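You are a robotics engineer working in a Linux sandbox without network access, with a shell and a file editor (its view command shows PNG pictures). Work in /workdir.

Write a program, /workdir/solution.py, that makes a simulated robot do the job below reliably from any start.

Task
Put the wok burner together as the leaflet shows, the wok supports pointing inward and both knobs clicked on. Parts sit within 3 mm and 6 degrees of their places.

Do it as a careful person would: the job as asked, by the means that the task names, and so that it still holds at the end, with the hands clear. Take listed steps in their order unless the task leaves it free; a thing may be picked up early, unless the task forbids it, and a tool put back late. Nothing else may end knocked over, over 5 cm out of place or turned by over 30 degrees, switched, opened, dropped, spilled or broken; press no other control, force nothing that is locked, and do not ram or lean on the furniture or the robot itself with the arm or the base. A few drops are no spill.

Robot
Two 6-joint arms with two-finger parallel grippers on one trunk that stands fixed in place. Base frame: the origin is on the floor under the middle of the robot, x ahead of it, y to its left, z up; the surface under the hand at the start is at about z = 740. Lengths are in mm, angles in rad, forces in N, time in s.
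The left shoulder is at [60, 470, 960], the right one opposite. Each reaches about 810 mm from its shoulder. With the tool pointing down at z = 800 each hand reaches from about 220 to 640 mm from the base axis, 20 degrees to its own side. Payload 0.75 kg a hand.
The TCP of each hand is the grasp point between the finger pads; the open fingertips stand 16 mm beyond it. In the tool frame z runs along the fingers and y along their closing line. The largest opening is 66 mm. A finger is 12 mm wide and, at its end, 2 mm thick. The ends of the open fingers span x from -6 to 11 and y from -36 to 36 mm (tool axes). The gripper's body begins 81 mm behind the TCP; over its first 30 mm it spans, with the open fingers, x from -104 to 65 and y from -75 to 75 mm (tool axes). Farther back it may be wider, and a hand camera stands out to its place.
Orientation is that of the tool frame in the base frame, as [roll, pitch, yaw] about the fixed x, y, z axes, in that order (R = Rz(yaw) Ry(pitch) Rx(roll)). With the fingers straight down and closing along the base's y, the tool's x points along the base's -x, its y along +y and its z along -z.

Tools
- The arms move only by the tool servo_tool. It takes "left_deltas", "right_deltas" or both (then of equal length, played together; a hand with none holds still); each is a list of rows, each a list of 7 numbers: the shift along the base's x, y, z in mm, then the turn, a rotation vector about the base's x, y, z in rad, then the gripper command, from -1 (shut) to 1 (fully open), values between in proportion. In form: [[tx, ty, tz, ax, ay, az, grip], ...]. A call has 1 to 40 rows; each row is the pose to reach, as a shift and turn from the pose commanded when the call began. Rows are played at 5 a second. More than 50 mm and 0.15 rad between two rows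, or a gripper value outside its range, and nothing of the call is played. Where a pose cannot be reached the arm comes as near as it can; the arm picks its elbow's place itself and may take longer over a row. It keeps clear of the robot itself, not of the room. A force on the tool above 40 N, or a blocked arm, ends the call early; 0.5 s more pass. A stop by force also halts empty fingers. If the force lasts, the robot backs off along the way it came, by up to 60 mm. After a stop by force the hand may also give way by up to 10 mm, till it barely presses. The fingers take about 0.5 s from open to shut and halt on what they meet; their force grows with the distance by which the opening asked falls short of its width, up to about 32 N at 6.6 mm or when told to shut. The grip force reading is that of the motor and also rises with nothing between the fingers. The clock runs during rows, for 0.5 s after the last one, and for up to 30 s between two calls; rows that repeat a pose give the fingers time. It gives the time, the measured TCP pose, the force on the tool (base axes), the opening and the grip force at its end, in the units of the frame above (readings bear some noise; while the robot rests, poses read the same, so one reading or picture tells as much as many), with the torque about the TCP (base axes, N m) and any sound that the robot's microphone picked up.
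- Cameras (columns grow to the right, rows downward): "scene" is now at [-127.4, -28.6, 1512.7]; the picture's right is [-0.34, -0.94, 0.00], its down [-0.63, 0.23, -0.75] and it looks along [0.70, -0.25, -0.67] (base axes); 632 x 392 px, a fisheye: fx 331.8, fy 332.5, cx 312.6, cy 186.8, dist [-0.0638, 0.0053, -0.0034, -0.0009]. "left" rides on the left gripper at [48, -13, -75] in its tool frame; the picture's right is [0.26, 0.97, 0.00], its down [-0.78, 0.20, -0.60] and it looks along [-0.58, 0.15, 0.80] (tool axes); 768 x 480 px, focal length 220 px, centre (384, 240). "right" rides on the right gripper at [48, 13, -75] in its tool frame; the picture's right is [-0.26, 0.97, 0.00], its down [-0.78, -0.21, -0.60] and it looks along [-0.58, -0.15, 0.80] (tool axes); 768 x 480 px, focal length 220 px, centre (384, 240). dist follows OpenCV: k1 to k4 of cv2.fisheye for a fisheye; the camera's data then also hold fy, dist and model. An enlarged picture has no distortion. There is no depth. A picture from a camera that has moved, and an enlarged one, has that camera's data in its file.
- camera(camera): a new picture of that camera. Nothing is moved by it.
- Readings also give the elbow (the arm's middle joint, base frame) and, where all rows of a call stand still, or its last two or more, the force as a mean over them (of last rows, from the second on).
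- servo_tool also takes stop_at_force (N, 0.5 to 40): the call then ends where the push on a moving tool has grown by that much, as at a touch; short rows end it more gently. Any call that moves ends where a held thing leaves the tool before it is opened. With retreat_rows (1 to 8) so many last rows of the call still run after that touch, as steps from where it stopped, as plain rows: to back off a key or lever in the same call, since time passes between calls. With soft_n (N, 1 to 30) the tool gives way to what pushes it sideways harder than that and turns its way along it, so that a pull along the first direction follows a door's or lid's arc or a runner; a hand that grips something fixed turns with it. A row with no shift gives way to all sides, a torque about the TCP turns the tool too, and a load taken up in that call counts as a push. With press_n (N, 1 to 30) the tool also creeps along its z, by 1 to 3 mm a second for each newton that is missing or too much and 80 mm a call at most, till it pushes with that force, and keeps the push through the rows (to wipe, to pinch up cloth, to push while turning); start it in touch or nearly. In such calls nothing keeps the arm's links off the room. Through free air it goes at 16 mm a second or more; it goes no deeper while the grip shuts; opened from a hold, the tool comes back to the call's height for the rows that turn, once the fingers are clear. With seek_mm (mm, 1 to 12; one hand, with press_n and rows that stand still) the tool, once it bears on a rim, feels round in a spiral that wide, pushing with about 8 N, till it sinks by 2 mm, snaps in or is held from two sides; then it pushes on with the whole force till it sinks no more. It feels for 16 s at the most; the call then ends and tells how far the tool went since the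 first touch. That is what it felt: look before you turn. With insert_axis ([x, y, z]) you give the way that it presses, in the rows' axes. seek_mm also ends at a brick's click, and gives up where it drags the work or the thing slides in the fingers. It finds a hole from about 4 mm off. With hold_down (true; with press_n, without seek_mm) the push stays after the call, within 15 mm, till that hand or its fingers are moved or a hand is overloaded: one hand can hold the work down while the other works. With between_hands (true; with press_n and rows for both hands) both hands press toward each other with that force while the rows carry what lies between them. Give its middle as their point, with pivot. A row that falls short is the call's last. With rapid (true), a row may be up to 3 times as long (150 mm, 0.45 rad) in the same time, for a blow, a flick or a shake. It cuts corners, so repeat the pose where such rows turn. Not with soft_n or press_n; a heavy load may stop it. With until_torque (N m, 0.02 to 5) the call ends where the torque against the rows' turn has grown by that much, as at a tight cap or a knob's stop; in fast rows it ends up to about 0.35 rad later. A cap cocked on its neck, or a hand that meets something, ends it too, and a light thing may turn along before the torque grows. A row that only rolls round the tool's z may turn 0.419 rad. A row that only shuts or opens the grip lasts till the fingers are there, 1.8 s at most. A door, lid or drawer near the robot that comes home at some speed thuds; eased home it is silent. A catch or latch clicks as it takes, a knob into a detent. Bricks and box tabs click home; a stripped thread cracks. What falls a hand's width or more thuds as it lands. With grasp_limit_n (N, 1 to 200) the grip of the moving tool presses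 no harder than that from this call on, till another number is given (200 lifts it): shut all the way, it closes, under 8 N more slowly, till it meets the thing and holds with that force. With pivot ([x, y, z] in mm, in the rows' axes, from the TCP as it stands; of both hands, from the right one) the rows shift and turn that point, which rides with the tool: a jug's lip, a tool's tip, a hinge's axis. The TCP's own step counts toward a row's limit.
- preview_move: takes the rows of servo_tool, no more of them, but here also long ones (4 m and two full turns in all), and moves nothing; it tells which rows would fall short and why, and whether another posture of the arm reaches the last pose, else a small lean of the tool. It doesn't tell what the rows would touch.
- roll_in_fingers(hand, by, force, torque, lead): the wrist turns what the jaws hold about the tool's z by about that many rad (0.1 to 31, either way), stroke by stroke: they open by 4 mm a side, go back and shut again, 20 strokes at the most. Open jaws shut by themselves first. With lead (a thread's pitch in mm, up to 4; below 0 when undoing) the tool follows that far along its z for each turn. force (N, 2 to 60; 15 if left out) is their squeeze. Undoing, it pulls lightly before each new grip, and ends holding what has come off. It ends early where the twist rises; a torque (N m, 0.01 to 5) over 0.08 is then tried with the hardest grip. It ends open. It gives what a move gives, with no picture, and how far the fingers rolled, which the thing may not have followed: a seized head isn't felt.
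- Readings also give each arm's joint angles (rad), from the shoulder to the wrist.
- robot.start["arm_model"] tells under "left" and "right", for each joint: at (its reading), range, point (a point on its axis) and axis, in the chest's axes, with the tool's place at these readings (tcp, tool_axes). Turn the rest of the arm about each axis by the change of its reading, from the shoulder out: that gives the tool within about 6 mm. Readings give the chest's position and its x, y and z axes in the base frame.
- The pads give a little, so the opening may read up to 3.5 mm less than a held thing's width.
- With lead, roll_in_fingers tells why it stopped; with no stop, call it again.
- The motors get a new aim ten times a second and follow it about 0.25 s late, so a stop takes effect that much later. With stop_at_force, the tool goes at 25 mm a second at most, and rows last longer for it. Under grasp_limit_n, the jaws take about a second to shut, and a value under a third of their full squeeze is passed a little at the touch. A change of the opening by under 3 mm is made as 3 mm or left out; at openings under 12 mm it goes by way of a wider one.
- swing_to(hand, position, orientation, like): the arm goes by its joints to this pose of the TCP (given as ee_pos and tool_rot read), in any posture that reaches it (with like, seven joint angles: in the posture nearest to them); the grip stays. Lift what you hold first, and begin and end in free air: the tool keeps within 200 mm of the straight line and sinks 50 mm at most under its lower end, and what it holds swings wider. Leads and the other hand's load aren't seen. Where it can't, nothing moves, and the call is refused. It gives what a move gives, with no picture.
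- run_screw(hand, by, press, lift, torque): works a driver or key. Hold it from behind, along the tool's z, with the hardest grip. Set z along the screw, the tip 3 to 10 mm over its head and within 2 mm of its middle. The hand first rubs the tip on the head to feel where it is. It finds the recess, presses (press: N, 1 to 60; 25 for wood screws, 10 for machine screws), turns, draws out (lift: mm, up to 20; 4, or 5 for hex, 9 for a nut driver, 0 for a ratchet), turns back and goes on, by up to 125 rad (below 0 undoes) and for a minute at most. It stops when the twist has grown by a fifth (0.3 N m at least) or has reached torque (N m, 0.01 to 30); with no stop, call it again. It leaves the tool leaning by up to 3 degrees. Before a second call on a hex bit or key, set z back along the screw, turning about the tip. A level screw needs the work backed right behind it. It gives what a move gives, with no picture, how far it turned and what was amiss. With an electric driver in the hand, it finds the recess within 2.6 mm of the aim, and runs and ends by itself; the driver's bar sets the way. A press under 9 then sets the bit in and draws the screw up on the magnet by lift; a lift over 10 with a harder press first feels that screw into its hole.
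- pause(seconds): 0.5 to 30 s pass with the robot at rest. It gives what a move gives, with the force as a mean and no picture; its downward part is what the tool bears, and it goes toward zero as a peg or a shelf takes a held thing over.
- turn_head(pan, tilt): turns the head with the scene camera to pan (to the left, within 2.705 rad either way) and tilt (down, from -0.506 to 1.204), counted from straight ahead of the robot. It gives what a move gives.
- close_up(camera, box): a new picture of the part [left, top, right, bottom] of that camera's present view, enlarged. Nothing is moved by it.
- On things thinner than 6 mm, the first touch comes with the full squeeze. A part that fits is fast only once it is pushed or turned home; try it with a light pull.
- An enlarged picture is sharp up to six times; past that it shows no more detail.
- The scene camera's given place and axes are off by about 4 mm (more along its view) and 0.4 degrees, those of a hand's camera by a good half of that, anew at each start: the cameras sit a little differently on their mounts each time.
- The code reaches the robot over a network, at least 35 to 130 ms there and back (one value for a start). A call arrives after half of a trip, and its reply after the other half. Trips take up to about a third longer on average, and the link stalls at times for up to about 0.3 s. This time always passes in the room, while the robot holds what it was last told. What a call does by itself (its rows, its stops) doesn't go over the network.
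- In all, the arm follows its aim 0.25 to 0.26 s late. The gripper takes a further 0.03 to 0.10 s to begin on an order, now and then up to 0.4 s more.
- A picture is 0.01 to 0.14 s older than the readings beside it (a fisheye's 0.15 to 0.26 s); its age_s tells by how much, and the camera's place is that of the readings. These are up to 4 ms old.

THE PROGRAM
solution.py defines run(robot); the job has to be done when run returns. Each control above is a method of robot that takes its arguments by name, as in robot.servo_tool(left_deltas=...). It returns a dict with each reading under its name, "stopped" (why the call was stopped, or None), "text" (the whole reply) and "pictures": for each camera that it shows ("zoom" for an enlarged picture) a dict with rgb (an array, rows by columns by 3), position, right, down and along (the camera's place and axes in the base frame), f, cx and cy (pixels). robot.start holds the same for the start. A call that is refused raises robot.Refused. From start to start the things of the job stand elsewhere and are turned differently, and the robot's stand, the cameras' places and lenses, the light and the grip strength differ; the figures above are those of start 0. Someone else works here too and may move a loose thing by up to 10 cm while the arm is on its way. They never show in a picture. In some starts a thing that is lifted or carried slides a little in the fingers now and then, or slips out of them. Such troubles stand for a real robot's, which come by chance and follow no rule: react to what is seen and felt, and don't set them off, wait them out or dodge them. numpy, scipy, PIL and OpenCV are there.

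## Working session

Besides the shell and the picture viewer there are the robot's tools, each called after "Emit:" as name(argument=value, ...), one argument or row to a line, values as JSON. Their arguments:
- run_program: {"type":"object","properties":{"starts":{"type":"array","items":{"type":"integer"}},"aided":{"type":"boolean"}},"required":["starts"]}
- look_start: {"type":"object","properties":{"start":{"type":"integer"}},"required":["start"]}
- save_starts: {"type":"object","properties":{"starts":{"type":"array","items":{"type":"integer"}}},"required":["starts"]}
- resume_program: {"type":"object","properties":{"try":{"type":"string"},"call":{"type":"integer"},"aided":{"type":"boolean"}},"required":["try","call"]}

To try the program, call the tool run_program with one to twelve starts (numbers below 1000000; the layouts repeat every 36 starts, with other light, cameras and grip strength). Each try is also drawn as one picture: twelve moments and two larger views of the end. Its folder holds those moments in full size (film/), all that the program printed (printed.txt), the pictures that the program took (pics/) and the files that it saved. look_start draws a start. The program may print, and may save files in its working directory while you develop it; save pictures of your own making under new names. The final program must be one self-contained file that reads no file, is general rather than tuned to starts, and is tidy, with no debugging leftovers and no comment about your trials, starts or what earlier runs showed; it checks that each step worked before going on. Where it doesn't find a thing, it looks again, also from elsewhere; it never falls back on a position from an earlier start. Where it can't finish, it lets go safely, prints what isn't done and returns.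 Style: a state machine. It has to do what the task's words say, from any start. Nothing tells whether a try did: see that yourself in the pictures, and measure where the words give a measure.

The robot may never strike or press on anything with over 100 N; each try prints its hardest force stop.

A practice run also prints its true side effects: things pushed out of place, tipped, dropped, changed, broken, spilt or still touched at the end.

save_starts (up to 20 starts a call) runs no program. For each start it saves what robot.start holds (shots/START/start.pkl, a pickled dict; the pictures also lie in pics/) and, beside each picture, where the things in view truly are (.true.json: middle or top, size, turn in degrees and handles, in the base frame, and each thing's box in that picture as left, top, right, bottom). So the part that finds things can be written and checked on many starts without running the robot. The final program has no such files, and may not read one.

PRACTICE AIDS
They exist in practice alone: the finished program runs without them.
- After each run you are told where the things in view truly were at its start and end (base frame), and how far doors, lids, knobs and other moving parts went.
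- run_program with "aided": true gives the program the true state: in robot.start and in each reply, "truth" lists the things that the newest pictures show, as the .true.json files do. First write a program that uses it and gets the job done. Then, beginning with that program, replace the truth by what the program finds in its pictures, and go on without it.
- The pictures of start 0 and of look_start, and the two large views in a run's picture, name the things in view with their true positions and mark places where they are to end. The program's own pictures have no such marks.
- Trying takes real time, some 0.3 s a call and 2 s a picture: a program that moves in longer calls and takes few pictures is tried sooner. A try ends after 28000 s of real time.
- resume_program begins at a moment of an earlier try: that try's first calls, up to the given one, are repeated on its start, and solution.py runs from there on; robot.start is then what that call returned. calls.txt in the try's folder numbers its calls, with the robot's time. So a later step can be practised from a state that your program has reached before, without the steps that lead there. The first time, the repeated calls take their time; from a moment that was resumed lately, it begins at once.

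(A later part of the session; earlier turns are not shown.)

```bash
cd /workdir && cat src/h_scene.py && sed -n 1,330p src/i_task.py
```

```text
# ---------------------------------------------------------------- what stands where

WORKTOP = np.array([[-222.0, -540.0], [460.0, 540.0]])        # its corners, seen from the frame
STANDING = spread(5, 0.3, 0.2, 5)
PAINTED = {BLACK: (HEAD, SUPPORT, BLACK_KNOB), BRASS: (LARGE_CAP, SMALL_CAP), RED: (RED_KNOB,)}

Sighting = collections.namedtuple("Sighting", "quality thing")


def settle(view, kind, T, screens, covariance=STANDING):
    """Fits a thing that lies about at T, and tells how well it fits."""
    thing = Thing(kind, T)
    match = fit(view, [thing.body], thing.middle, covariance, (8, 4, 2.5, 1.5), screens)
    shift = (apply(match.motion, thing.middle) - thing.middle) * [1, 1, 0]
    thing.pose = twist(thing.middle, shift, UP * yaw_of(match.motion)) @ T
    return Sighting(match.quality, thing)


def seek(view, kind, place, span, yaws, screens, rest=np.eye(4), covariance=STANDING):
    """The best sighting of a kind of thing within span of a place."""
    poses = [upright(*place[:2], TABLE, yaw) @ rest for yaw in yaws]
    return settle(view, kind, scan(view, kind.shape, poses, span, max(3, span / 12))[0], screens, covariance)


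def best_of(sightings):
    return max(sightings, key=lambda sighting: sighting.quality)


def recognise(view, kind, place, span, rests, screens, covariance=STANDING):
    """The best sighting of a kind of thing near a place, in any of the rests and at any turn."""
    sightings = []
    for rest in rests:
        yaws = kind.yaws(10 * DEG) if abs(rest[2, 2]) > 0.98 else HEADINGS[::2]
        for group in np.array_split(yaws, len(yaws) // 12 + 1):
            sightings.append(seek(view, kind, place, span, group, screens, rest, covariance))
    return best_of(sightings)


class Scene:
    def __init__(self, robot):
        self.robot = robot
        self.platform = Thing(PLATFORM, upright(0, 0, TABLE))
        self.frame = self.leaflet = self.room = self.lens = None
        self.parts = []
        self.fallen = set()               # the kinds of which a part may have fallen over

    @property
    def things(self):
        return [thing for thing in (self.frame, self.leaflet, self.room, self.platform, *self.parts) if thing]

    def seated(self, kind):
        return [part for part in self.parts if part.kind is kind and part.seat is not None]

    def loose(self, kind=None):
        return [part for part in self.parts if kind in (None, part.kind) and part.seat is None]

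    def missing(self, kind):
        return kind.count - len(self.seated(kind)) - len(self.loose(kind))

    def screens(self, *without):
        """The bodies that may hide something."""
        bodies = [thing.body for thing in self.things if thing not in (self.room, self.platform, *without)]
        return bodies + [(PLATFORM.shape, shifted(self.platform.pose, (-7, 0, -6)))]

    def on_worktop(self, points):
        local = apply(inv(self.frame.pose), points)[..., :2]
        return ((local > WORKTOP[0]) & (local < WORKTOP[1])).all(-1)

    def picture(self, points=None):
        """A picture of the scene camera, enlarged to take in the points if there are any."""
        if points is None:
            picture = self.robot.camera(camera="scene")["pictures"]["scene"]
            view = self.lens = View(picture, (1, 1, 1))
        else:
            picture = self.robot.close_up(camera="scene", box=enlargement(self.lens, points))["pictures"]["zoom"]
            view = View(picture, (1, 1, 1))
            view.screen([thing.body for thing in (self.leaflet,) if thing])
        middle = (420, -50) if points is None else np.mean(points, 0)
        return View(picture, table_colour(view, middle, 190))

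    def find_frame(self):
        """Finds the frame and the leaflet behind it. What is on the frame goes with it."""
        view = self.picture()
        poses = [upright(450, y, TABLE, yaw) for y in (-250, 0, 250) for yaw in np.arange(-40, 50, 10) * DEG]
        rough = Thing(FRAME, scan(view, FRAME.shape, poses, 220, 12)[0])
        view = self.picture(rough.bounds(50))
        mounted = [part for part in self.parts if part.seat is not None]
        screens = [(part.kind.shape, rough.pose @ inv(self.frame.pose) @ part.pose) for part in mounted]
        quality, frame = best_of(settle(view, FRAME, rough.pose @ upright(0, 0, 0, k * math.pi / 2), screens) for k in range(4))
        quality, frame = settle(view, FRAME, frame.pose, screens)
        trace("frame", quality, frame.pose[:2, 3], yaw_of(frame.pose) / DEG)  # dev
        if quality < 0.35:
            return False
        for part in mounted:
            part.pose = frame.pose @ inv(self.frame.pose) @ part.pose
        self.frame, self.room = frame, Thing(SURROUNDINGS, frame.pose)
        guess = frame.pose @ pose((260, 0, 0))
        view = self.picture(apply(guess, list(itertools.product((-40, 140), (-310, 310), (0, 280)))))
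        quality, self.leaflet = seek(view, LEAFLET, guess[:, 3], 110, yaw_of(guess) + np.arange(-9, 10, 3) * DEG, [frame.body])
        trace("leaflet", quality, (inv(frame.pose) @ self.leaflet.pose)[:2, 3], yaw_of(self.leaflet.pose) / DEG)  # dev
        show("leaflet", view, [self.leaflet.body, frame.body])  # dev
        return True

    def unchanged(self):
        """Whether one picture still shows the frame and each loose part where they were."""
        view = self.picture()
        scores = [scan(view, thing.kind.shape, [thing.pose], 9, 3)[1] for thing in (self.frame, *self.loose())]
        trace("roll call", np.array(scores) * 100)  # dev
        if scores[0] < 0.1:
            self.find_frame()
        return min(scores) > 0.1

    def twists(self, parts):
        """By what angle the scene camera shows each part that is on the frame turned from its believed pose."""
        view = self.picture(self.frame.bounds(0))
        frame = settle(view, FRAME, self.frame.pose, self.screens(self.frame)).thing
        view.pose = self.frame.pose @ inv(frame.pose) @ view.pose
        matches = [fit(view, [part.body], part.pose[:3, 3], spread(1.5, 1, 0.5, 5), (6, 3, 1.5), self.screens(part)) for part in parts]
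        trace("twists", np.array([(*part.middle[:2], match.quality * 100, (yaw_of(match.motion @ part.pose)) / DEG) for part, match in zip(parts, matches)]).ravel())  # dev
        show("review", view, [(part.kind.shape, match.motion @ part.pose) for part, match in zip(parts, matches)], self.screens(*parts))  # dev
        return [yaw_of(match.motion) if match.quality > 0.3 else 0.0 for match in matches]

    def survey(self):
        """Finds the loose parts anew. Those that the scene camera cannot see are believed to be where they were."""
        before = self.loose()
        self.parts = [part for part in self.parts if part not in before]
        for y in (-330, 330, 0):
            view = self.picture(apply(self.frame.pose, list(itertools.product((-222, 400), (y - 220, y + 220), (0, 50)))))
            self.take_stock(view)
            show("survey", view, [thing.body for thing in self.parts + [self.frame]])  # dev
        for part in before:
            counts = [len(Contour(self.lens, [part.body], screens).points) for screens in (self.screens(), ())]
            if self.missing(part.kind) and counts[0] < 0.6 * counts[1] and self.is_free(part):
                self.parts.append(part)

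    def is_free(self, part):
        """Whether no other part is known to stand in its place."""
        return all(norm(part.middle - other.middle) > 22 for other in self.loose())

    def take_stock(self, view, in_front=()):
        """Adds the missing parts that the view shows on the worktop."""
        def note(sighting):
            quality, part = sighting
            whole = in_front or view.shows(view.project(part.bounds(0))).all()
            trace("  sighting", part.kind.name, quality, part.middle, part.pose[2, :3], bool(whole))  # dev
            clear = quality > (0.4 if part.kind.shape.faint else 0.6)
            if clear and whole and self.missing(part.kind) and self.on_worktop(part.middle) and self.is_free(part):
                self.parts.append(part)
                view.screen([part.body])

        view.screen([*in_front, *self.screens()])
        places = apply(self.frame.pose, [(x, y, 0) for x in range(-140, 400, 120) for y in range(-480, 481, 120)])
        for kind in (RING, PAN):
            if self.missing(kind):
                rough = [scan(view, kind.shape, [pose(place)], 88, 8) for place in places if view.shows(view.project(place))]
                rough = sorted(rough, key=lambda found: -found[1])[:4]
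                if rough:
                    note(best_of(settle(view, kind, T, [*in_front, *self.screens()]) for T, _ in rough))
        pixels = np.stack(np.meshgrid(*map(np.arange, view.size)), -1)
        places = view.on_plane(pixels, TABLE + 15)
        depths = (places - view.eye) @ view.pose[:3, 2]
        for paint, kinds in PAINTED.items():
            blobs = (view.map(paint, 1.0) > 0.5) & self.on_worktop(places) & (depths > 0)
            for _ in range(14):
                if not any(self.missing(kind) for kind in kinds):
                    break
                girth = cv2.distanceTransform((blobs & (view.clear > 0.5)).astype(np.uint8), cv2.DIST_L2, 3) * depths / view.f
                peak = np.unravel_index(girth.argmax(), girth.shape)
                if girth[peak] < 4.5:
                    break
                screens = [*in_front, *self.screens()]
                note(best_of(recognise(view, kind, places[peak], 55 if kind is HEAD else 15,
                                       kind.rests if kind in self.fallen else kind.rests[:1], screens) for kind in kinds))
                blobs &= np.linalg.norm(places - places[peak], axis=2) > 20


# ---------------------------------------------------------------- the job

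EASY = 4.5                                  # a plan that costs less needs no second grip
PATIENCE = 12                               # so many setbacks in a row, and the job is given up
FIXED = spread(0.05, 0.05, 0.02, 0.02)
FINGERTIP = np.array([4.0, 0.0, 16.0])


def seats_of(kind, frame, head=None):
    """Where the parts of a kind belong, in order of their numbers."""
    if head is None:
        head = frame @ upright(0, 0, RAIL_TOP + 3, math.pi / 2)
    if kind is LARGE_CAP:
        return [head @ pose(UP * PIN_FOOT)]
    if kind is SMALL_CAP:
        return [head @ upright(0, 0, PIN_FOOT, k * math.pi / 3) @ pose((PIN_CIRCLE, 0, 0)) for k in range(6)]
    if kind is SUPPORT:
        return [frame @ upright(0, 0, PEG_FOOT, k * math.pi / 2) @ upright(POST, POST, 0, math.pi / 4) for k in range(4)]
    if kind in KNOBS:
        return [frame @ pose((STEM_X, STEM_Y if kind is RED_KNOB else -STEM_Y, KNOB_FOOT))]
    return [head if kind is HEAD else frame @ pose(UP * RAIL_TOP)]


def misfit(kind, seat, T):
    """How a part at T misses its seat: aside (mm), above (mm), by tilt and by turn (rad)."""
    D = inv(seat) @ T
    turn = wrap(yaw_of(D), 2 * math.pi / kind.turns) if kind.turns else 0.0
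    return norm(D[:2, 3]), D[2, 3], angle_between(D[:3, 2], UP), abs(turn)


def aligned(kind, seat, T):
    """The seat, turned as nearly like T as the part's symmetry allows."""
    yaw = yaw_of(inv(seat) @ T)
    return seat @ upright(0, 0, 0, yaw - (wrap(yaw, 2 * math.pi / kind.turns) if kind.turns else 0.0))


def turned_from(kind, A, B):
    """By what angle a part at B is turned from one at A, as far as its symmetry lets that be seen."""
    return max(misfit(kind, A, B)[2:])


class Builder:
    """The state machine: each state is a method that returns the next one."""

    def __init__(self, robot):
        self.robot = robot
        self.arms = [Arm(robot, side) for side in SIDES]
        self.cameras = {arm: HandCamera(arm) for arm in self.arms}
        self.scene = Scene(robot)
        self.plan = None
        self.grasp = None                 # the tool's pose in the frame of the part that it holds
        self.misses = 0                   # how often the part in hand has failed to go on
        self.setbacks = 0                 # since a part last went on
        self.reviews = 0

    # ------------------------------------------------------------ shorthands

    @property
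    def arm(self):
        return self.plan.arm

    @property
    def camera(self):
        return self.cameras[self.plan.arm]

    @property
    def part(self):
        return self.plan.part

    @property
    def kind(self):
        return self.plan.part.kind

    @property
    def held(self):
        """Where the part is that is being put on."""
        return self.part.pose if self.grasp is None else self.arm.tool @ inv(self.grasp)

    @property
    def seat(self):
        """The pose at which that part is to end."""
        return aligned(self.kind, self.seats(self.kind)[self.plan.seat], self.held)

    @property
    def height(self):
        """How far it is above that."""
        return misfit(self.kind, self.seat, self.held)[1]

    def seats(self, kind):
        heads = self.scene.seated(HEAD) if kind in CAPS else []
        return seats_of(kind, self.scene.frame.pose, *(head.pose for head in heads))

    def free_seats(self, kind):
        taken = {part.seat for part in self.scene.seated(kind)}
        return {number: seat for number, seat in enumerate(self.seats(kind)) if number not in taken}

    def relief(self, without=None):
        return Relief([thing for thing in self.scene.things if thing is not without])

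    def screens(self, thing, *without):
        """What may hide part of a thing."""
        return [other.body for other in (self.scene.frame, *self.scene.parts) if other not in (thing, *without)
                and norm(other.middle - thing.middle) < other.kind.radius + thing.kind.radius + 60]

    def seating_plans(self, kind, parts):
        """The best direct plan for the seat that is hardest to reach and, if that is hard, plans with a second grip."""
        seats, reliefs = self.free_seats(kind), {part: self.relief(part) for part in parts}
        direct = sorted((plan for part in parts for plan in direct_plans(self.arms, part, seats, reliefs[part])),
                        key=lambda plan: -plan.cost)
        bests = {plan.seat: plan for plan in direct}.values()
        easy = [plan for plan in bests if plan.cost < EASY]
        if easy:
            return [max(easy, key=lambda plan: plan.cost)]
        relays = [relay_plan(self.arms, part, seats, self.scene.frame, reliefs[part]) for part in parts]
        return [*bests, *(dataclasses.replace(plan, cost=plan.cost + 2 + self.setbacks) for plan in relays)]

    # ------------------------------------------------------------ motions

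    def travel(self, arm, goal):
        for other in self.arms:
            if other is not arm:
                self.park(other)
        points = gripper_points(max(arm.opening, arm.gap))
        if self.grasp is None:
            up, across = route(arm, goal, self.relief(), points)
            arm.follow(up + across, 36.0)
            return
        points = np.vstack([points, apply(inv(self.grasp), self.kind.shape.edges[::4, :3])])
        for leg in route(arm, goal, self.relief(self.part), points):      # a load may keep the arm from rising
            arm.follow(leg, 26.0)

    def park(self, arm):
        if not arm.parked:
            up, across = route(arm, arm.home, self.relief(), gripper_points(arm.gap))
            arm.follow(up + across)
            arm.swing_home()

    def way_out(self, tool):
        """The direction from a grip back along the surface that is gripped."""
        return unit(UP - tool[:3, 1] * tool[2, 1]) if self.kind.slant else UP

    def let_go(self):
        arm, self.grasp = self.arm, None
        arm.bear(0.0)
        with contextlib.suppress(Blocked):
            arm.ease()
        arm.fingers(max(openings(self.kind)[1], arm.gap + 7))
        arm.glide(shifted(arm.tool, self.way_out(arm.tool) * HOVER))

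    # ------------------------------------------------------------ checks

    def pinches(self):
        """Whether the fingers are about as far apart as the part is wide."""
        return max(self.kind.width - 7, 0.7) < self.arm.gap < self.kind.width + 4

    def check_hold(self, view):
        """Measures anew how the part lies in the fingers; false if it is no longer there."""
        screens = [thing.body for thing in self.scene.things if thing.seat is not None or thing is self.scene.frame]
        grasp, quality = self.camera.measure(view, self.kind, self.grasp, screens)
        change = self.grasp @ inv(grasp)  # dev
        trace("  hold", quality, "gap", self.arm.gap, change[:3, 3], np.degrees(rotvec(change)))  # dev
        if quality > 0.4:
            self.grasp = grasp
        show("hold", view, [(self.kind.shape, self.held)] + ([t.body for t in self.scene.seated(HEAD)] if self.kind in CAPS else [self.scene.frame.body]), [self.camera.fingers] + screens)  # dev
        return self.pinches()

    def look_at_assembly(self, view, span=0.0):
        """Brings the arm's errors, and the head's pose if caps go on, up to date."""
        camera, frame = self.camera, self.scene.frame
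        held, quality = [(self.kind.shape, self.held)], 0.0
        if self.kind is RING:             # it hides most of the frame
            crown = Thing(LARGE_CAP, self.seats(LARGE_CAP)[0])
            quality = camera.locate(view, crown, spread(0.7, 0.4, 0.3, 1), held, span, riders=self.scene.seated(SMALL_CAP))
            trace("  crown", quality, (crown.pose - self.seats(LARGE_CAP)[0])[:3, 3])  # dev
        quality = max(quality, camera.locate(view, frame, FIXED, self.screens(frame, self.part) + held, span))
        if self.kind in CAPS:
            head = self.scene.seated(HEAD)[0]
            yaws = np.arange(-28, 29, 4) * DEG if span else (0,)
            trace("  frame", quality)  # dev
            quality = camera.locate(view, head, spread(0.4, 0.2, 0.4, 4), self.screens(head, self.part, frame) + held,
                                    min(span, 3), yaws)
            for cap in self.scene.seated(LARGE_CAP) + self.scene.seated(SMALL_CAP):
                cap.pose = self.seats(cap.kind)[cap.seat]
            trace("  head", (inv(frame.pose) @ head.pose)[:3, 3], np.degrees(rotvec(inv(frame.pose) @ head.pose)))  # dev
        trace("  assembly", quality, self.arm.errors * 1e3)  # dev
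        return quality

    def sight(self):
        """Looks at the held part and its seat in one picture; false if the part is gone."""
        kind = self.kind
        view = self.camera.take(np.vstack([Thing(kind, self.held).bounds(8), Thing(kind, self.seat).bounds(20)]))
        if not self.look_at_assembly(view):
            self.look_at_assembly(self.camera.take(), 12)
        return self.check_hold(view)

    # ------------------------------------------------------------ states: finding things

    def begin(self):
        for arm in self.arms:
            arm.swing_home()
        for pan, tilt in ((-0.1, 0.88), (0.25, 0.8), (-0.45, 0.8)):
            self.robot.turn_head(pan=pan, tilt=tilt)
            if self.scene.find_frame():
                self.scene.survey()
                return self.calibrate
        return self.finish

    def calibrate(self):
        """Each hand looks at the frame from two sides, to learn how its readings err."""
        frame = self.scene.frame
        for arm, camera in self.cameras.items():
            away = frame.middle - arm.chain.shoulder
            heading, far = math.atan2(away[1], away[0]), norm(away[:2])
            for swerve in (-0.4, 0.4):
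                place = arm.chain.shoulder + spin(heading, 2)[:, 0] * min(far - 90, 590)
                self.travel(arm, pose((*place[:2], TABLE + 190), tool_turn(heading + swerve, 15 * DEG)))
                if swerve < 0:
                    camera.adjust(frame.middle)
                view = camera.take()
                camera.locate(view, frame, FIXED, self.screens(frame), 48, np.arange(-9, 10, 3) * DEG)
                quality = camera.locate(view, frame, FIXED, self.screens(frame))
                trace("calibrate", arm.side, quality, arm.errors * 1e3, (camera.mount - camera.given)[:3, 3])  # dev
                show("calibrate", view, [frame.body], [camera.fingers])  # dev
        return self.look_around

    def survey(self):
        for arm in self.arms:
            self.park(arm)
        self.scene.survey()
        return self.look_around

    def look_around(self):
        """Looks with the hands' cameras for the parts that the scene camera has not shown."""
        for (x, y), arm in itertools.product(((300, 300), (540, 380), (480, 100), (200, 80)), self.arms):
            if not any(self.scene.missing(kind) for kind in STEPS):
                break
            place = np.array([x, math.copysign(y, arm.chain.shoulder[1]), TABLE + 230])
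            heading = 0.6 * math.atan2(place[1] - arm.chain.shoulder[1], x - arm.chain.shoulder[0])
            self.travel(arm, pose(place, tool_turn(heading, -5 * DEG)))
            camera = self.cameras[arm]
            view = camera.take()
            camera.locate(view, self.scene.frame, FIXED, self.screens(self.scene.frame), 12)
            self.scene.take_stock(view, [camera.fingers])
            trace("look around", arm.side, place, [k.name for k in STEPS if self.scene.missing(k)])  # dev
            show("around", view, [thing.body for thing in self.scene.parts + [self.scene.frame]], [camera.fingers])  # dev
        return self.choose

    def take_stock(self):
        """With the hands out of the way, makes sure that nothing has been moved."""
        for arm in self.arms:
            self.park(arm)
        return self.choose if self.scene.unchanged() else self.survey

    def choose(self):
        """Plans the next step of the leaflet."""
        kind = next((kind for kind in STEPS if self.free_seats(kind)), None)
        if kind is None:
            return self.review
        if self.setbacks > PATIENCE:
            return self.finish
        loose = self.scene.loose(kind)
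        fallen = [part for part in loose if not part.stands]
        plans = [righting_plan(self.arms, part, self.scene.frame, self.relief(part)) for part in fallen[:1]]
        if not any(np.isfinite(plan.cost) for plan in plans):
            plans = self.seating_plans(kind, [part for part in loose if part.stands])
        plan = min(plans, key=lambda plan: plan.cost, default=None)
        if plan is None or not np.isfinite(plan.cost):
            trace("NO PLAN", kind.name)  # dev
            self.setbacks += 3
            return self.survey
        self.plan = plan
        trace("==", kind.name, plan.arm.side, plan.part.pose[:2, 3], "seat", plan.seat, "spot", None if plan.spot is None else plan.spot[:2, 3], "lean", math.degrees(angle_between(-plan.grasp[:3, 2], UP)), "cost", plan.cost)  # dev
        return self.approach

    # ------------------------------------------------------------ states: fetching a part

    def approach(self):
        """Brings the hand over the part, and makes sure that the part lies as it was believed to."""
        arm, camera, part, kind = self.arm, self.camera, self.part, self.kind
        goal = part.pose @ self.plan.grasp
        arm.opening = openings(kind)[0]
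        self.travel(arm, shifted(goal, self.way_out(goal) * HOVER))
        view, believed = camera.take(part.bounds(28)), part.pose
        looseness = spread(3, 0.2, 0.1, 5) if part.stands else spread(4, 1, 3, 10)
        if kind.tumbles and kind.heights(believed)[0] < TABLE + 5:
            screens, covariance = [camera.fingers, *self.screens(part)], spread(5, 3, 1.5, 5)
            same = settle(view, kind, scan(view, kind.shape, [believed], 20, 2.5)[0], screens, covariance)
            other = recognise(view, kind, part.middle, 20, kind.rests, screens, covariance)
            trace("recognise", same.quality, other.quality, other.thing.pose[2, :3], turned_from(kind, believed, other.thing.pose) / DEG)  # dev
            if other.quality > max(0.55, same.quality + 0.04) and turned_from(kind, believed, other.thing.pose) > 12 * DEG:
                show("other", view, [other.thing.body], [camera.fingers])  # dev
                part.pose = other.thing.pose
                self.setbacks += 0.5
                return self.choose
        quality = camera.locate(view, part, looseness, self.screens(part), 20, (-0.12, 0, 0.12) if kind.turns else (0,),
                                0.4 if kind.shape.faint else 0.5)
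        trace("look", quality, (part.pose - believed)[:3, 3], (arm.tool - part.pose @ self.plan.grasp)[:3, 3], arm.errors * 1e3)  # dev
        show("look", view, [part.body], [camera.fingers])  # dev
        return self.descend if quality else self.lose_part

    def descend(self):
        """Comes down to just above the part, looks again, and goes on till the fingers are round it."""
        arm, camera, part = self.arm, self.camera, self.part
        goal = part.pose @ self.plan.grasp
        way_out = self.way_out(goal)
        arm.glide(shifted(goal, way_out * min(part.kind.heights(part.pose)[1] + 22 - goal[2, 3], HOVER)))
        view = camera.take(part.bounds(8))
        before = part.pose  # dev
        quality = camera.locate(view, part, spread(0.3, 0.2, 0.1, 0.5) if part.stands else spread(0.5, 0.5, 1, 2), self.screens(part))
        trace("look", quality, (part.pose - before)[:3, 3], (arm.tool - part.pose @ self.plan.grasp)[:3, 3], arm.errors * 1e3)  # dev
        show("look", view, [part.body], [camera.fingers])  # dev
        if not quality:
            arm.glide(shifted(arm.tool, UP * 20))
            return self.lose_part
        goal = part.pose @ self.plan.grasp
        arm.glide(shifted(goal, way_out * 2))
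        for _ in range(3):
            if norm(apply(arm.tool, PINCH) - apply(goal, PINCH)) < (1.8 if part.stands else 1.2):
                break
            arm.nudge(goal, free=True)
        trace("at grasp", (inv(goal) @ arm.tool)[:3, 3])  # dev
        return self.grip

    def grip(self):
        arm, part, kind = self.arm, self.part, self.kind
        arm.fingers(0)
        if not self.pinches():
            return self.drop_out
```

```bash
cd /workdir && sed -n 331,660p src/i_task.py; cat devhooks.py dev.py sub.py tr.sh odd.sh build.sh
```

```text
        self.grasp = inv(part.pose) @ arm.tool
        self.grasp = self.grasp @ pose((0, apply(inv(self.grasp), apply(self.plan.grasp, PINCH))[1], 0))
        if self.plan.seat is not None and max(misfit(kind, self.seat, self.held)[:2]) < 3.5:
            return self.centre
        arm.bear(kind.weight, apply(inv(self.grasp), UP * kind.height / 2))
        self.misses = 0
        for hand in self.arms:
            hand.heard = ""
        arm.glide(shifted(arm.tool, UP * 18), 6.0)
        if self.held[2, 3] < part.pose[2, 3] + 5:
            return self.give_back
        arm.glide(shifted(arm.tool, UP * 14))
        if not self.check_hold(self.camera.take(Thing(kind, self.held).bounds(10))):
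            return self.drop_out
        return self.carry if self.plan.seat is not None else self.set_down

    def give_back(self):
        """The arm cannot lift the part from here."""
        trace("GIVE BACK")  # dev
        self.arm.shunned.append(self.arm.joints)
        self.arm.nudge(shifted(self.part.pose, -UP * 2) @ self.grasp, 4.0)
        self.let_go()
        self.setbacks += 1
        return self.choose

    def drop_out(self):
        """The fingers do not hold the part."""
        trace("DROP OUT gap", self.arm.gap)  # dev
        if self.plan.seat is not None and self.grasp is not None and misfit(self.kind, self.seat, self.held)[0] < 8:
            return self.release           # it may have dropped into place
        self.let_go()
        return self.lose_part

    def lose_part(self):
        """The part is not where it was believed to be."""
        trace("LOST")  # dev
        self.scene.parts.remove(self.part)
        self.scene.fallen.add(self.kind)
        self.setbacks += 1
        return self.survey

    def put_aside(self):
        """Finds a place on the table for a part that will not go on as it is held."""
        kind, relief = self.kind, self.relief(self.part)
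        spots = some_of(free_spots(self.scene.frame, relief, kind.radius + 20, kind.wall + 40), 80)
        meant = self.plan.grasp if self.part.stands else self.grasp
        cost, spot = unloading_spot(self.arm, kind, self.grasp, meant, spots, relief)
        trace("PUT ASIDE", cost, spot[:3, 3], spot[2, :3])  # dev
        if np.isinf(cost):
            return self.bring_back
        self.plan.seat, self.plan.spot, self.plan.landing = None, spot, upright(*spot[:2, 3], TABLE, yaw_of(spot))
        self.setbacks += 2
        return self.set_down

    def bring_back(self):
        """Takes the part back to where it came from."""
        self.travel(self.arm, shifted(self.part.pose @ self.plan.grasp, UP * 30))
        self.arm.glide(shifted(self.arm.tool, -UP * (self.kind.heights(self.held)[0] - TABLE)), 6.0)
        self.let_go()
        self.setbacks += 2
        return self.take_stock

    def set_down(self):
        arm, kind, spot = self.arm, self.kind, self.plan.spot
        if not kind.turns and self.plan.landing is None:
            turned, cost = easiest_turn(arm, kind, spot, self.grasp, self.relief(self.part), 72)
            spot = turned if np.isfinite(cost) else spot
        self.travel(arm, shifted(spot, UP * 25) @ self.grasp)
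        if not self.check_hold(self.camera.take(Thing(kind, self.held).bounds(10))):
            return self.drop_out
        arm.glide(shifted(spot, UP * 8) @ self.grasp, 8.0)
        arm.nudge(shifted(spot, UP * -3) @ self.grasp)
        trace("set down", (inv(spot) @ self.held)[:3, 3])  # dev
        self.part.pose = spot if self.plan.landing is None else self.plan.landing
        self.setbacks += 0.5
        self.let_go()
        return self.take_stock

    # ------------------------------------------------------------ states: putting it on

    def carry(self):
        arm, kind = self.arm, self.kind
        seat, relief = self.seats(kind)[self.plan.seat], self.relief(self.part)
        target, cost = easiest_turn(arm, kind, seat, self.grasp, relief, kind.turns or 72)
        if not np.isfinite(cost) and not self.has_slipped():
            target, cost = easiest_turn(arm, kind, seat, self.plan.grasp, relief, kind.turns or 72)
        trace("carry cost", cost)  # dev
        if not np.isfinite(cost):
            return self.put_aside
        self.travel(arm, shifted(target, UP * (kind.entry + 18)) @ self.grasp)
        view = self.camera.take()
        self.look_at_assembly(view, 12)
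        show("wide", view, [self.scene.frame.body], [self.camera.fingers, (kind.shape, self.held)] + self.screens(self.scene.frame, self.part))  # dev
        return self.line_up

    def has_slipped(self):
        """Whether the part lies in the fingers much unlike it was meant to."""
        meant = self.plan.grasp
        return norm(apply(self.grasp, PINCH) - apply(meant, PINCH)) > 6 or angle_between(self.grasp[2, :3], meant[2, :3]) > 8 * DEG

    def line_up(self):
        """Brings the part right over its seat, by eye."""
        arm, kind = self.arm, self.kind
        for _ in range(6):
            if not self.sight():
                return self.drop_out
            aside, height, tilt, turn = misfit(kind, self.seat, self.held)
            trace("line up", (inv(self.seat) @ self.held)[:3, 3], "tilt", tilt / DEG, "turn", turn / DEG)  # dev
            if self.has_slipped() and np.isinf(toil(arm, (self.seat @ self.grasp)[None], self.relief(self.part), arm.gap + 5)[0]):
                return self.put_aside
            if aside < 1.7 and height < kind.entry + 7 and max(tilt, turn) < 2 * DEG:
                break
            arm.nudge(self.seat @ pose(UP * (kind.entry + 4)) @ self.grasp, 3.0, height > kind.entry + 1)
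        if aside > 4 or height > kind.entry + 11:
            raise Blocked("not lined up")
        return self.enter if kind in SNUG else self.lower

    def aim_at(self, height):
        """Moves the part to a height over its seat; the more often it has missed, the farther round that."""
        spiral = 0.55 * math.sqrt(max(self.misses - 1, 0)) * spin(2.4 * self.misses, 2)[:, 0]
        self.arm.nudge(self.seat @ pose(spiral + UP * height) @ self.grasp)
        trace("lower", height, (inv(self.seat) @ self.held)[:3, 3])  # dev

    def enter(self):
        """Sets a snug part on its peg and bears straight down, a little more each time, till it slips on."""
        self.aim_at(self.kind.entry - 3)
        for _ in range(5):
            if self.height < self.kind.entry - 5.5:
                return self.lower
            self.arm.push(-UP * 1.5, self.held[:3, 3], 3)
        return self.lower if self.height < self.kind.entry - 5 else self.check_depth

    def lower(self):
        """Lowers the part in short steps, so that it bears only lightly on whatever stops it."""
        entry, floor = self.kind.entry, 2.0 if self.kind in KNOBS else -3.0
        height, stalls = min(self.height, entry), 0
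        while height > floor + 4.5 and stalls < 2:
            self.aim_at(max(height - (7 if height > entry - 10 else 12), floor))
            height, stalls = min(self.height, height), 0 if self.height < height - 2.5 else stalls + 1
        return self.check_depth

    def check_depth(self):
        """Looks whether the part has gone on; if not, lifts it to try again."""
        arm, kind = self.arm, self.kind
        if not self.sight():
            return self.drop_out
        aside, height, tilt, _ = misfit(kind, self.seat, self.held)
        trace("lowered", (inv(self.seat) @ self.held)[:3, 3], "tilt", tilt / DEG)  # dev
        if height < kind.entry - 6.5 and aside < 2.5:
            return {SMALL_CAP: self.true_up, RING: self.centre, SUPPORT: self.centre}.get(kind, self.release)
        self.misses += 1
        arm.glide(shifted(arm.tool, UP * (kind.entry + 6 - height)), 4.0)
        if self.misses < 6:
            return self.line_up
        arm.shunned.append(arm.joints)
        return self.put_aside

    def true_up(self):
        """The head turns easily on its spigot. The cap in hand serves as a handle to turn it back."""
        place = min(seats_of(SMALL_CAP, self.scene.frame.pose), key=lambda seat: norm(seat[:3, 3] - self.seat[:3, 3]))
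        along = unit(np.cross(UP, place[:3, 3] - self.scene.frame.pose[:3, 3]))
        for excess in (0.4, 1.4, 2.4, 3.4):
            off = along @ (place[:3, 3] - self.seat[:3, 3])
            if abs(off) < 1.5:
                break
            self.arm.nudge(shifted(self.seat, along * (off + math.copysign(excess, off))) @ self.grasp)
            self.sight()
            trace("true up", off, along @ (place[:3, 3] - self.seat[:3, 3]))  # dev
        return self.release

    def centre(self):
        """Moves a part that has play on its seat to the middle of that play."""
        for _ in range(4):
            aside, _, _, turn = misfit(self.kind, self.seat, self.held)
            if aside < (1.1 if self.kind is RING else 2.0) and turn < 1.2 * DEG:
                break
            self.arm.nudge(self.seat @ self.grasp)
            if not self.sight():
                return self.drop_out
            trace("centre", (inv(self.seat) @ self.held)[:3, 3], yaw_of(inv(self.seat) @ self.held) / DEG)  # dev
        return self.release

    def release(self):
        self.part.pose = self.seat
        self.plan.grasp = self.grasp
        self.let_go()
        return self.inspect

    def revisit(self):
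        """Brings the hand that gets there most easily over the part that has just been put on."""
        kind, part, relief = self.kind, self.part, self.relief(self.part)
        plans = [Plan(*cheapest(kind, taking_costs(arm, kind, part.pose, relief)), arm, part, self.plan.seat) for arm in self.arms]
        self.plan = min(plans, key=lambda plan: plan.cost)
        self.arm.opening = openings(kind)[0]
        self.travel(self.arm, shifted(part.pose @ self.plan.grasp, UP * HOVER))
        self.look_at_assembly(self.camera.take(), 12)
        return self.inspect

    def inspect(self):
        """Makes sure that the part sits as it should."""
        part, camera = self.part, self.camera
        self.look_at_assembly(camera.take())
        view = camera.take(part.bounds(12))
        self.look_at_assembly(view)
        part.pose, screens = self.seat, [camera.fingers, *self.screens(part)]
        log_fit("placed", view, [part.body], screens, pivot=part.middle)  # dev
        match = fit(view, [part.body], part.middle, spread(1, 2, 1.5, 4), (4, 2.5, 1.2, 0.8), screens)
        if match.quality < 0.4:
            starts = [pose(UP * z) for z in np.arange(0, part.kind.entry + 4, 4)]
            match = search(view, [part.body], part.middle, spread(2, 2, 4, 4), starts, screens)
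        part.pose = match.motion @ part.pose
        aside, height, tilt, turn = misfit(part.kind, self.seat, part.pose)
        trace("placed", match.quality, (inv(self.seat) @ part.pose)[:3, 3], np.degrees(rotvec(inv(self.seat) @ part.pose)))  # dev
        show("placed", view, [part.body], screens)  # dev
        if match.quality < 0.3:
            return self.lose_part
        if aside < 2.7 and height < 5 and tilt < 4 * DEG and turn < (3 if self.setbacks < 6 else 5) * DEG:
            return self.press if part.kind in KNOBS and not self.snapped else self.tick_off
        trace("NOT SEATED")  # dev
        self.setbacks += 2
        return self.approach if self.setbacks <= PATIENCE else self.finish

    def press(self):
        """Pushes a knob home with the shut fingers, harder and harder till it snaps."""
        arm, top = self.arm, apply(self.seat, UP * self.kind.height)
        arm.fingers(0)
        for _ in range(2):
            arm.nudge(shifted(arm.tool, top + UP * 5 - apply(arm.tool, FINGERTIP)), 4.0, free=True)
            arm.nudge(shifted(arm.tool, top + UP * 5 - apply(arm.tool, FINGERTIP)), free=True)
            arm.nudge(shifted(arm.tool, top - apply(arm.tool, FINGERTIP)))
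            touching = arm.command
            for _ in range(10):
                if self.snapped or norm(arm.force) > 33:
                    break
                arm.push(-UP * (4 if norm(arm.force) < 25 else 2.5), top)
                trace("push", apply(arm.tool, FINGERTIP) - top, arm.force)  # dev
            arm.play([touching])
            arm.glide(shifted(arm.tool, UP * 35))
            if self.snapped:
                return self.tick_off
            self.look_at_assembly(self.camera.take())
        arm.shunned.append(arm.joints)
        self.setbacks += 3
        return self.revisit if self.setbacks <= PATIENCE else self.finish

    @property
    def snapped(self):
        return any(sound in arm.heard for arm in self.arms for sound in ("snap", "click"))

    def tick_off(self):
        self.part.seat = self.plan.seat
        self.setbacks = 0
        return self.take_stock

    def review(self):
        """Looks at the finished burner. A support that has been brushed and turned is gone back to."""
        supports, self.reviews = self.scene.seated(SUPPORT), self.reviews + 1
        for part, angle in zip(supports, self.scene.twists(supports)):
            turn = misfit(SUPPORT, self.seats(SUPPORT)[part.seat], part.pose @ upright(0, 0, 0, angle))[3]
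            if turn > 3.3 * DEG and self.reviews < 6:
                self.plan = dataclasses.replace(self.plan, part=part, seat=part.seat)
                part.seat = None
                return self.revisit
        return self.finish

    # ------------------------------------------------------------ states: trouble and the end

    def back_off(self):
        """After a move that was cut short: up and away, and then on with what was being done."""
        self.setbacks += 1
        if self.setbacks > PATIENCE + 7:
            return None
        for arm in self.arms:
            if arm.parked:
                arm.swing_home()          # a stop resets the commanded poses of both arms
        holding = self.grasp is not None and self.pinches()
        if holding and self.setbacks > PATIENCE + 2:
            return self.abandon
        if holding and norm((self.held - self.part.pose)[:2, 3]) < 20:
            return self.give_back
        for arm in self.arms:
            if not arm.parked:
                arm.retreat()
        if holding:
            return self.carry if self.plan.seat is not None and self.setbacks < 5 else self.put_aside
        if self.grasp is not None:
            return self.drop_out
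        if self.plan and self.part in self.scene.loose() and self.kind.heights(self.part.pose)[0] > TABLE + 10:
            return self.revisit if self.setbacks <= PATIENCE else self.finish
        return self.survey if self.scene.frame else self.finish

    def abandon(self):
        """Sets the part down on whatever is under it."""
        drop = self.relief(self.part).headroom(apply(self.held, self.kind.shape.edges[:, :3]))[0]
        with contextlib.suppress(Blocked):
            self.arm.glide(shifted(self.arm.tool, -UP * drop), 8.0)
        self.let_go()
        return self.finish

    def finish(self):
        for arm in self.arms:
            self.park(arm)
        return None

    def report(self):
        for kind in STEPS:
            missing = kind.count - len(self.scene.seated(kind))
            if missing:
                print(f"not done: {missing} x {kind.name}")


def run(robot):
    builder = Builder(robot)
    state = builder.begin
    while state:
        try:
            state = state()
        except (Blocked, robot.Refused) as why:
            trace("BLOCKED", state.__name__, str(why))  # dev
            state = builder.back_off
    builder.report()
    flush_logs()  # dev


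# ---- dev hooks
import os, time, pickle
np.set_printoptions(precision=1, suppress=True, linewidth=200)
_T0 = time.time(); _N = [0, 1]
def trace(*a):
    with open('trace.txt', 'a') as f:
        print(*[('%.2f' % x if isinstance(x, float) else x) for x in a], file=f)
def show(tag, view, bodies, screens=()):
    im = np.clip(view.image * 170, 0, 255).astype(np.uint8)[:, :, ::-1].copy()
    c = Contour(view, bodies, screens, True).search(4)
    if len(c.points):
        ok = agreement(c.offsets, c.merits, np.zeros(len(c.points)), 1.5)[1]
        for p, r, w in zip(c.pixels, c.rims, ok):
            cv2.circle(im, (int(p[0] * 16), int(p[1] * 16)), 12, ((0, 255, 0) if r else (255, 255, 0)) if w > 0.3 else (255, 0, 255), -1, cv2.LINE_AA, 4)
    os.makedirs('v', exist_ok=True); _N[0] += 1
    cv2.imwrite('v/%03d_%s.jpg' % (_N[0], tag), im, [cv2.IMWRITE_JPEG_QUALITY, 88])
    with open('trace.txt', 'r+') as f:
        s = f.read(); f.seek(len(s) - 1); f.write(' #%d\n' % _N[0])

_LOG = {'moves': [], 'fits': []}
def trace_reply(arm, reply):
    arm.last = reply
    extra = [l for l in reply["text"].splitlines() if not l.startswith(("left_", "right_", "chest", "head", "t:", "left joints allow", "right joints allow"))]
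    if extra: trace("!!", *extra)
def log_move(arm, start, aim, rows):
    import sys
    _LOG['moves'].append(dict(side=arm.side, start=start, aim=aim, end=arm.joints, cmd=arm.command, way=arm.way, burden=arm.burden, trim=arm.trim, rows=rows, by=[sys._getframe(k).f_code.co_name for k in (2, 3, 4)]))
def _name(shape):
    return next((k.name for k in (FRAME, LEAFLET, *STEPS) if k.shape is shape), None) or float(np.abs(shape.edges[:, 1]).min() * 2)
def log_fit(tag, view, bodies, screens, **more):
    _LOG['fits'].append(dict(tag=tag, n=_N[0] + 1, meta=view.meta, pose=view.pose, bodies=[(_name(s), T) for s, T in bodies], screens=[(_name(s), T) for s, T in screens], **more))
    if tag == 'placed': flush_logs()
def flush_logs():
    pickle.dump(_LOG, open('log.pkl', 'wb'))
import glob, pickle, json, time, sys
for f in sorted(glob.glob('/workdir/src/[a-y]_*.py')): exec(compile(open(f).read(),f,'exec'))
from mont import mont
np.set_printoptions(precision=2,suppress=True,linewidth=200)
def loadpic(f):
    d=json.load(open(f.replace('.png','.json'))); d['rgb']=cv2.imread(f)[:,:,::-1].copy(); return d
def guess_white(rgb):
    a=rgb[::4,::4].reshape(-1,3).astype(float)+1
    m=(a[:,2]/a[:,0]>0.6)&(a[:,2]/a[:,0]<1.15)&(a.sum(1)>180)
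    return np.median(a[m],0)
def mkview(p): 
    v=View(p,guess_white(p['rgb'][:p['rgb'].shape[0]//2])); v.rgb=p['rgb']; return v
def draw(view,bodies,screens=(),k=1,creases=True,crop=None,reach=None):
    im=np.clip(view.image*170,0,255).astype(np.uint8)[:,:,::-1].copy()
    o=np.zeros(2)
    if crop is not None: im=im[crop[1]:crop[3],crop[0]:crop[2]]; o=np.array(crop[:2])
    im=cv2.resize(im,None,fx=k,fy=k,interpolation=cv2.INTER_CUBIC)
    c=Contour(view,bodies,screens,creases)
    ok=np.ones(len(c.points))
    if reach: c.search(reach); ok=agreement(c.offsets,c.merits,np.zeros(len(ok)),1.5)[1]
    for p,r,w in zip(c.pixels,c.rims,ok):
        q=((p-o+0.5)*k-0.5)*16
        cv2.circle(im,(int(q[0]),int(q[1])),12,((0,255,0) if r else (255,255,0)) if w>0.3 else (255,0,255),-1,cv2.LINE_AA,4)
    return im
def loadlog(run):
    L=pickle.load(open(f'/workdir/runs/{run}/log.pkl','rb'))
    for l in L:
        if 'pic' in l: l['pic']['rgb']=cv2.imdecode(l['pic']['rgb'],1)
    return L
NAMES={'enamel drip pan':PAN,'burner head':HEAD,'small flame cap':SMALL_CAP,'large flame cap':LARGE_CAP,'wind ring':RING,'wok support':SUPPORT,'red valve knob':RED_KNOB,'black valve knob':BLACK_KNOB}
def truething(t):
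    T=upright(t['centre'][0],t['centre'][1],740,math.radians(t['yaw'])); k=NAMES[t['name']]
    return Thing(k,T@pose((24.5,0,0)) if k is SUPPORT else T)
def truths(st):
    out={}
    for c in ('scene','left','right'):
        d=json.load(open(f'/workdir/shots/{st}/pics/000_{c}.true.json'))
        for t in (d if isinstance(d,list) else d['things']): out[t['name'],tuple(t['centre'])]=t
    return list(out.values())
KINDS={k.name:k for k in (FRAME,LEAFLET,*STEPS)}
def shp(n): return KINDS[n].shape if isinstance(n,str) else finger_shape(n,1.0)
def loadfits(run):
    L=pickle.load(open(f'/workdir/runs/{run}/log.pkl','rb')); idx={}
    for f in glob.glob(f'/workdir/runs/{run}/pics/*.json'):
        d=json.load(open(f)); idx[tuple(d['position']),d['f'],d['cx'],d['cy']]=f[:-4]+'png'
    for l in L['fits']:
        m=l['meta'][0]; l['file']=idx.get((tuple(m['position']),m['f'],m['cx'],m['cy'])); l['run']=run
    return L
def fitview(l):
    v=View(loadpic(l['file']),l['meta'][1]); v.image/=np.clip(np.percentile(v.image[::6,::6].mean(2),85),0.45,1.1); v.pose=l['pose']
    return v,[(shp(n),T) for n,T in l['bodies']],[(shp(n),T) for n,T in l['screens']]
def sub(f,a,b,n=1):
    s=open(f).read(); assert a in s,(f,a); open(f,'w').write(s.replace(a,b,n))
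def between(f,a,b,new):
    s=open(f).read(); i=s.index(a); j=s.index(b,i+1) if b else len(s); open(f,'w').write(s[:i]+new+s[j:])
#!/bin/bash
# compact trace: one line per part
for r in "$@"; do echo; echo -n "#### $r"; grep -v -E "assembly|  frame|  head|  crown|sighting|^roll call|^lower |^at grasp|^push" runs/$r/trace.txt | sed -E 's/ +/ /g; s/\[ /[/g; s/ \]/]/g' | awk '
/^==/{printf "\n%s", $0; next}
/^calibrate/{printf " %s", $3; next}
/^look around/{printf " | around"; next}
/^look/{printf " L%s", $2; if($2<0.5) printf "%s",$NF; next}
/^ hold/{if($2<0.55) printf " h%s%s",$2,$NF; next}
/^recognise/{next}
/^carry/{printf " c%s", $3; next}
/^line up/{printf " ^"; next}
/^lowered/{printf " v%s,%s,%s", $2,$3,$4; next}
/^placed/{printf " P%s %s,%s,%s %s", $2,$3,$4,$5,$NF; next}
{printf " | %s", substr($0,1,200)}' | tr -d '[]' | sed 's/ spot None//; s/ 0\./ ./g; s/L0\./L./g; s/h0\./h./g'; done; echo
#!/bin/bash
# only the lines with something unusual
./tr.sh "$@" | awk '/^####/{print substr($0,1,110); next} {n=gsub(/\^/,"^"); if (n>4 || /DROP|LOST|BLOCK|ASIDE|NOT SEATED|NO PLAN|GIVE|route room| h\.[0-4]| L\.[0-5]|P0\.[0-4]|centre|thud/ || $0 ~ /cost ([5-9]|[1-9][0-9])\./) print substr($0,1,'${W:-420}')}' | sed -E 's/ \|  searched [.0-9]+ [.0-9]+//g; s/( \| around)+/ | around+/g; s/ \(the readings are from after the stop\)//g; s/; the commanded pose is now the measured one//g'
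#!/bin/bash
# build.sh dev [extra files] | final
cd /workdir
if [ "$1" = final ]; then cat src/[a-y]_*.py | grep -v '# dev$' > solution.py
else shift; cat src/[a-y]_*.py devhooks.py "$@" > solution.py; fi
python3 -m py_compile solution.py && wc -l solution.py
```

```bash
cd /workdir && ls runs | tail -14; for s in 36 50; do d=$(ls -d runs/029*$s* | head -1); echo $d; grep -n -v -E "sighting|  frame|  head|roll call" $d/trace.txt | sed -E 's/ +/ /g' | awk '/LOST/{c++} c<2' | tail -42 | cut -c1-170; done
```

```text
028_start6
028_start7
029_start36
029_start38
029_start39
029_start40
029_start41
029_start42
029_start43
029_start44
029_start46
029_start47
029_start49
029_start50
runs/029_start36
156:lowered [-0.2 0.4 0.3] tilt 0.61
159: assembly 0.80 [-17.5 -27.2 36.1 49.5 -19.8 26.1]
162: assembly 0.94 [-17.8 -26.8 36.1 49.2 -19.8 26.1]
163:placed 0.74 [0. 0.4 0.2] [-0.2 0.1 0. ] #46
165:== small cap right [ 430.7 -331.5] seat 1 spot None lean 10.00 cost 0.34
166:recognise 0.85 0.85 [0. 0. 1.] 0.00
167:look 0.85 [-7.7 1.2 0. ] [ 7.8 -3.3 43.2] [-22. -19.8 33.9 46.2 -21.4 25.9] #47
168:look 0.81 [-0. -0. 0.] [ 0.1 0.8 21.7] [-21.6 -18.2 33.3 46.1 -21.7 25.9] #48
169:at grasp [0.3 0. 0.3]
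170: hold 0.79 gap 23.00 [ 0.6 -0.7 1. ] [ 0.1 -0.4 0. ] #49
171:carry cost 0.10
174: assembly 0.81 [-16.9 -32.1 50.9 49.6 -28.1 24.6] #50
177: assembly 0.92 [-16.9 -32.4 51.1 49.7 -28. 24.7]
178: hold 0.76 gap 23.00 [0.1 0. 0. ] [-0.1 -0.3 -0. ] #51
179:line up [ 1.9 3.6 36.7] tilt 0.52 turn 0.00
182: assembly 0.92 [-16.7 -32.2 51.7 49.4 -28.4 24.7]
183: hold 0.74 gap 23.00 [-0. 0.1 0.1] [ 0. 0. -0.] #52
184:line up [-0.7 -1. 19.7] tilt 0.18 turn 0.00
185:lower 9 [0.4 0.1 8.8]
186:lower 1.79 [0.6 0.6 1.8]
187:lower -3.00 [0.8 0.1 0.1]
190: assembly 0.92 [-16.2 -32.1 52.3 49.7 -29.5 25. ]
191: hold 0.75 gap 23.00 [-0. 0.1 0.1] [ 0.1 0. -0. ] #53
192:lowered [ 0.5 -0.1 -0. ] tilt 0.12
195: assembly 0.91 [-16.6 -32. 52. 49.4 -29.6 24.9]
196: hold 0.75 gap 23.00 [-0.1 0. 0.1] [0. 0.2 0. ] #54
197:true up 1.77 1.74
200: assembly 0.91 [-17. -32.4 52.4 49.8 -29.4 24.2]
201: hold 0.76 gap 23.00 [-0. -0. 0.] [-0. 0. 0.] #55
202:true up 1.74 0.54
205: assembly 0.73 [-17.4 -34.3 55.6 49.9 -30.3 24.4]
208: assembly 0.83 [-17.5 -34.5 55.5 49.9 -30. 24.2]
209:placed 0.72 [0.2 0.3 0.1] [-0.1 0. -0. ] #56
211:== small cap right [ 585.1 -557.7] seat 2 spot None lean 15.00 cost 0.56
212:recognise 0.83 0.83 [0. 0. 1.] 0.00
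213: searched 0.40 0.39
214:look 0.00 [0. 0. 0.] [-0.9 0. 45.3] [-17.5 -34.5 55.5 49.9 -30. 24.2] #57
215:LOST
228:== small cap right [ 584.7 -557.7] seat 2 spot None lean 15.00 cost 0.56
229:recognise 0.84 0.84 [0. 0. 1.] 0.00
230: searched 0.41 0.41
231:look 0.00 [0. 0. 0.] [-0.2 -0.9 44.5] [-17.5 -34.5 55.5 49.9 -30. 24.2] #61
runs/029_start50
366: assembly 0.83 [ 46.1 -46.5 60.7 -62.7 47. 71.8]
367: hold 0.63 gap 1.90 [ 0.1 0.2 -0.3] [-0.1 -0.1 0.1] #91
368:line up [-1.8 2.8 28.2] tilt 0.59 turn 0.00
369: crown 0.82 [ 0.8 -0.7 -0.1]
370: assembly 0.82 [ 45.9 -47.4 63.9 -62. 46. 70.8]
371: hold 0.65 gap 1.90 [ 0.1 0.4 -0.1] [-0.1 -0.2 0.2] #92
372:line up [ 0.2 2.2 14.9] tilt 0.32 turn 0.00
373: crown 0.83 [ 0.5 -0.3 -0.1]
374: assembly 0.83 [ 45.8 -48. 65.4 -61.4 44.3 70.3]
375: hold 0.65 gap 1.90 [-0. 0. -0.] [-0. -0. 0.] #93
376:line up [ 0.1 1.5 14.5] tilt 0.37 turn 0.00
377:lower 3 [ 0.3 -0.4 3.7]
378:lower -3.00 [ 1.4 -0.3 -1.5]
379: crown 0.85 [ 0.6 -0.3 -0.1]
380: assembly 0.85 [ 45.3 -48.1 66.5 -61.3 43.8 69.9]
381: hold 0.58 gap 1.80 [0.2 0.6 0.6] [ 0.3 -0.4 0.2] #94
382:lowered [ 1. 1.5 -1.2] tilt 0.67
383: crown 0.85 [ 0.4 -0.3 -0.1]
384: assembly 0.85 [ 45.4 -48.4 66.6 -60.7 43.7 69.9]
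385: hold 0.58 gap 1.80 [0.3 0.1 0.4] [ 0.2 -0.2 -0.1] #95
386:centre [ 0.9 2.2 -0.8] -0.00
387: crown 0.84 [ 0.5 -0.1 -0. ]
388: assembly 0.84 [ 45.2 -47.9 66.4 -60.6 43.2 69.9]
389: hold 0.57 gap 1.80 [ 0. 0.2 -0. ] [ 0.2 -0. 0. ] #96
390:centre [ 0.3 1.9 -0.4] -0.00
391: crown 0.84 [ 0.5 -0.3 -0.1]
392: assembly 0.84 [ 45.3 -47.9 66.5 -60.5 43.3 70.2]
393: hold 0.58 gap 1.80 [-0. 0.1 -0. ] [ 0. -0. 0.] #97
394:centre [ 0.4 1.9 -0.5] 0.00
395: crown 0.85 [ 0.4 -0.2 -0.1]
396: assembly 0.85 [ 45.2 -47.8 66.4 -60.3 43.1 70.1]
397: hold 0.57 gap 1.80 [-0. 0. 0.1] [-0. -0. 0.] #98
398:centre [ 0.4 1.9 -0.4] 0.00
399: crown 0.76 [ 0.4 -0.3 -0.2]
400: assembly 0.76 [ 45.3 -49.6 66.3 -60.7 43.8 68.7]
401: crown 0.77 [ 0.4 -0.1 -0.1]
402: assembly 0.79 [ 45.3 -49.9 66.6 -60.8 43.4 68.6]
403:placed 0.89 [-0.5 0.6 0.4] [ 0.1 0.2 -0. ] #99
405:== wok support left [284.9 329.4] seat 0 spot None lean 20.00 cost 2.19
406:recognise 0.85 0.85 [0. 0. 1.] 0.12
407: searched 0.14 0.22
408:look 0.00 [0. 0. 0.] [ 4.3 -1. 44.8] [ 45.3 -49.9 66.6 -60.8 43.4 68.6] #100
```

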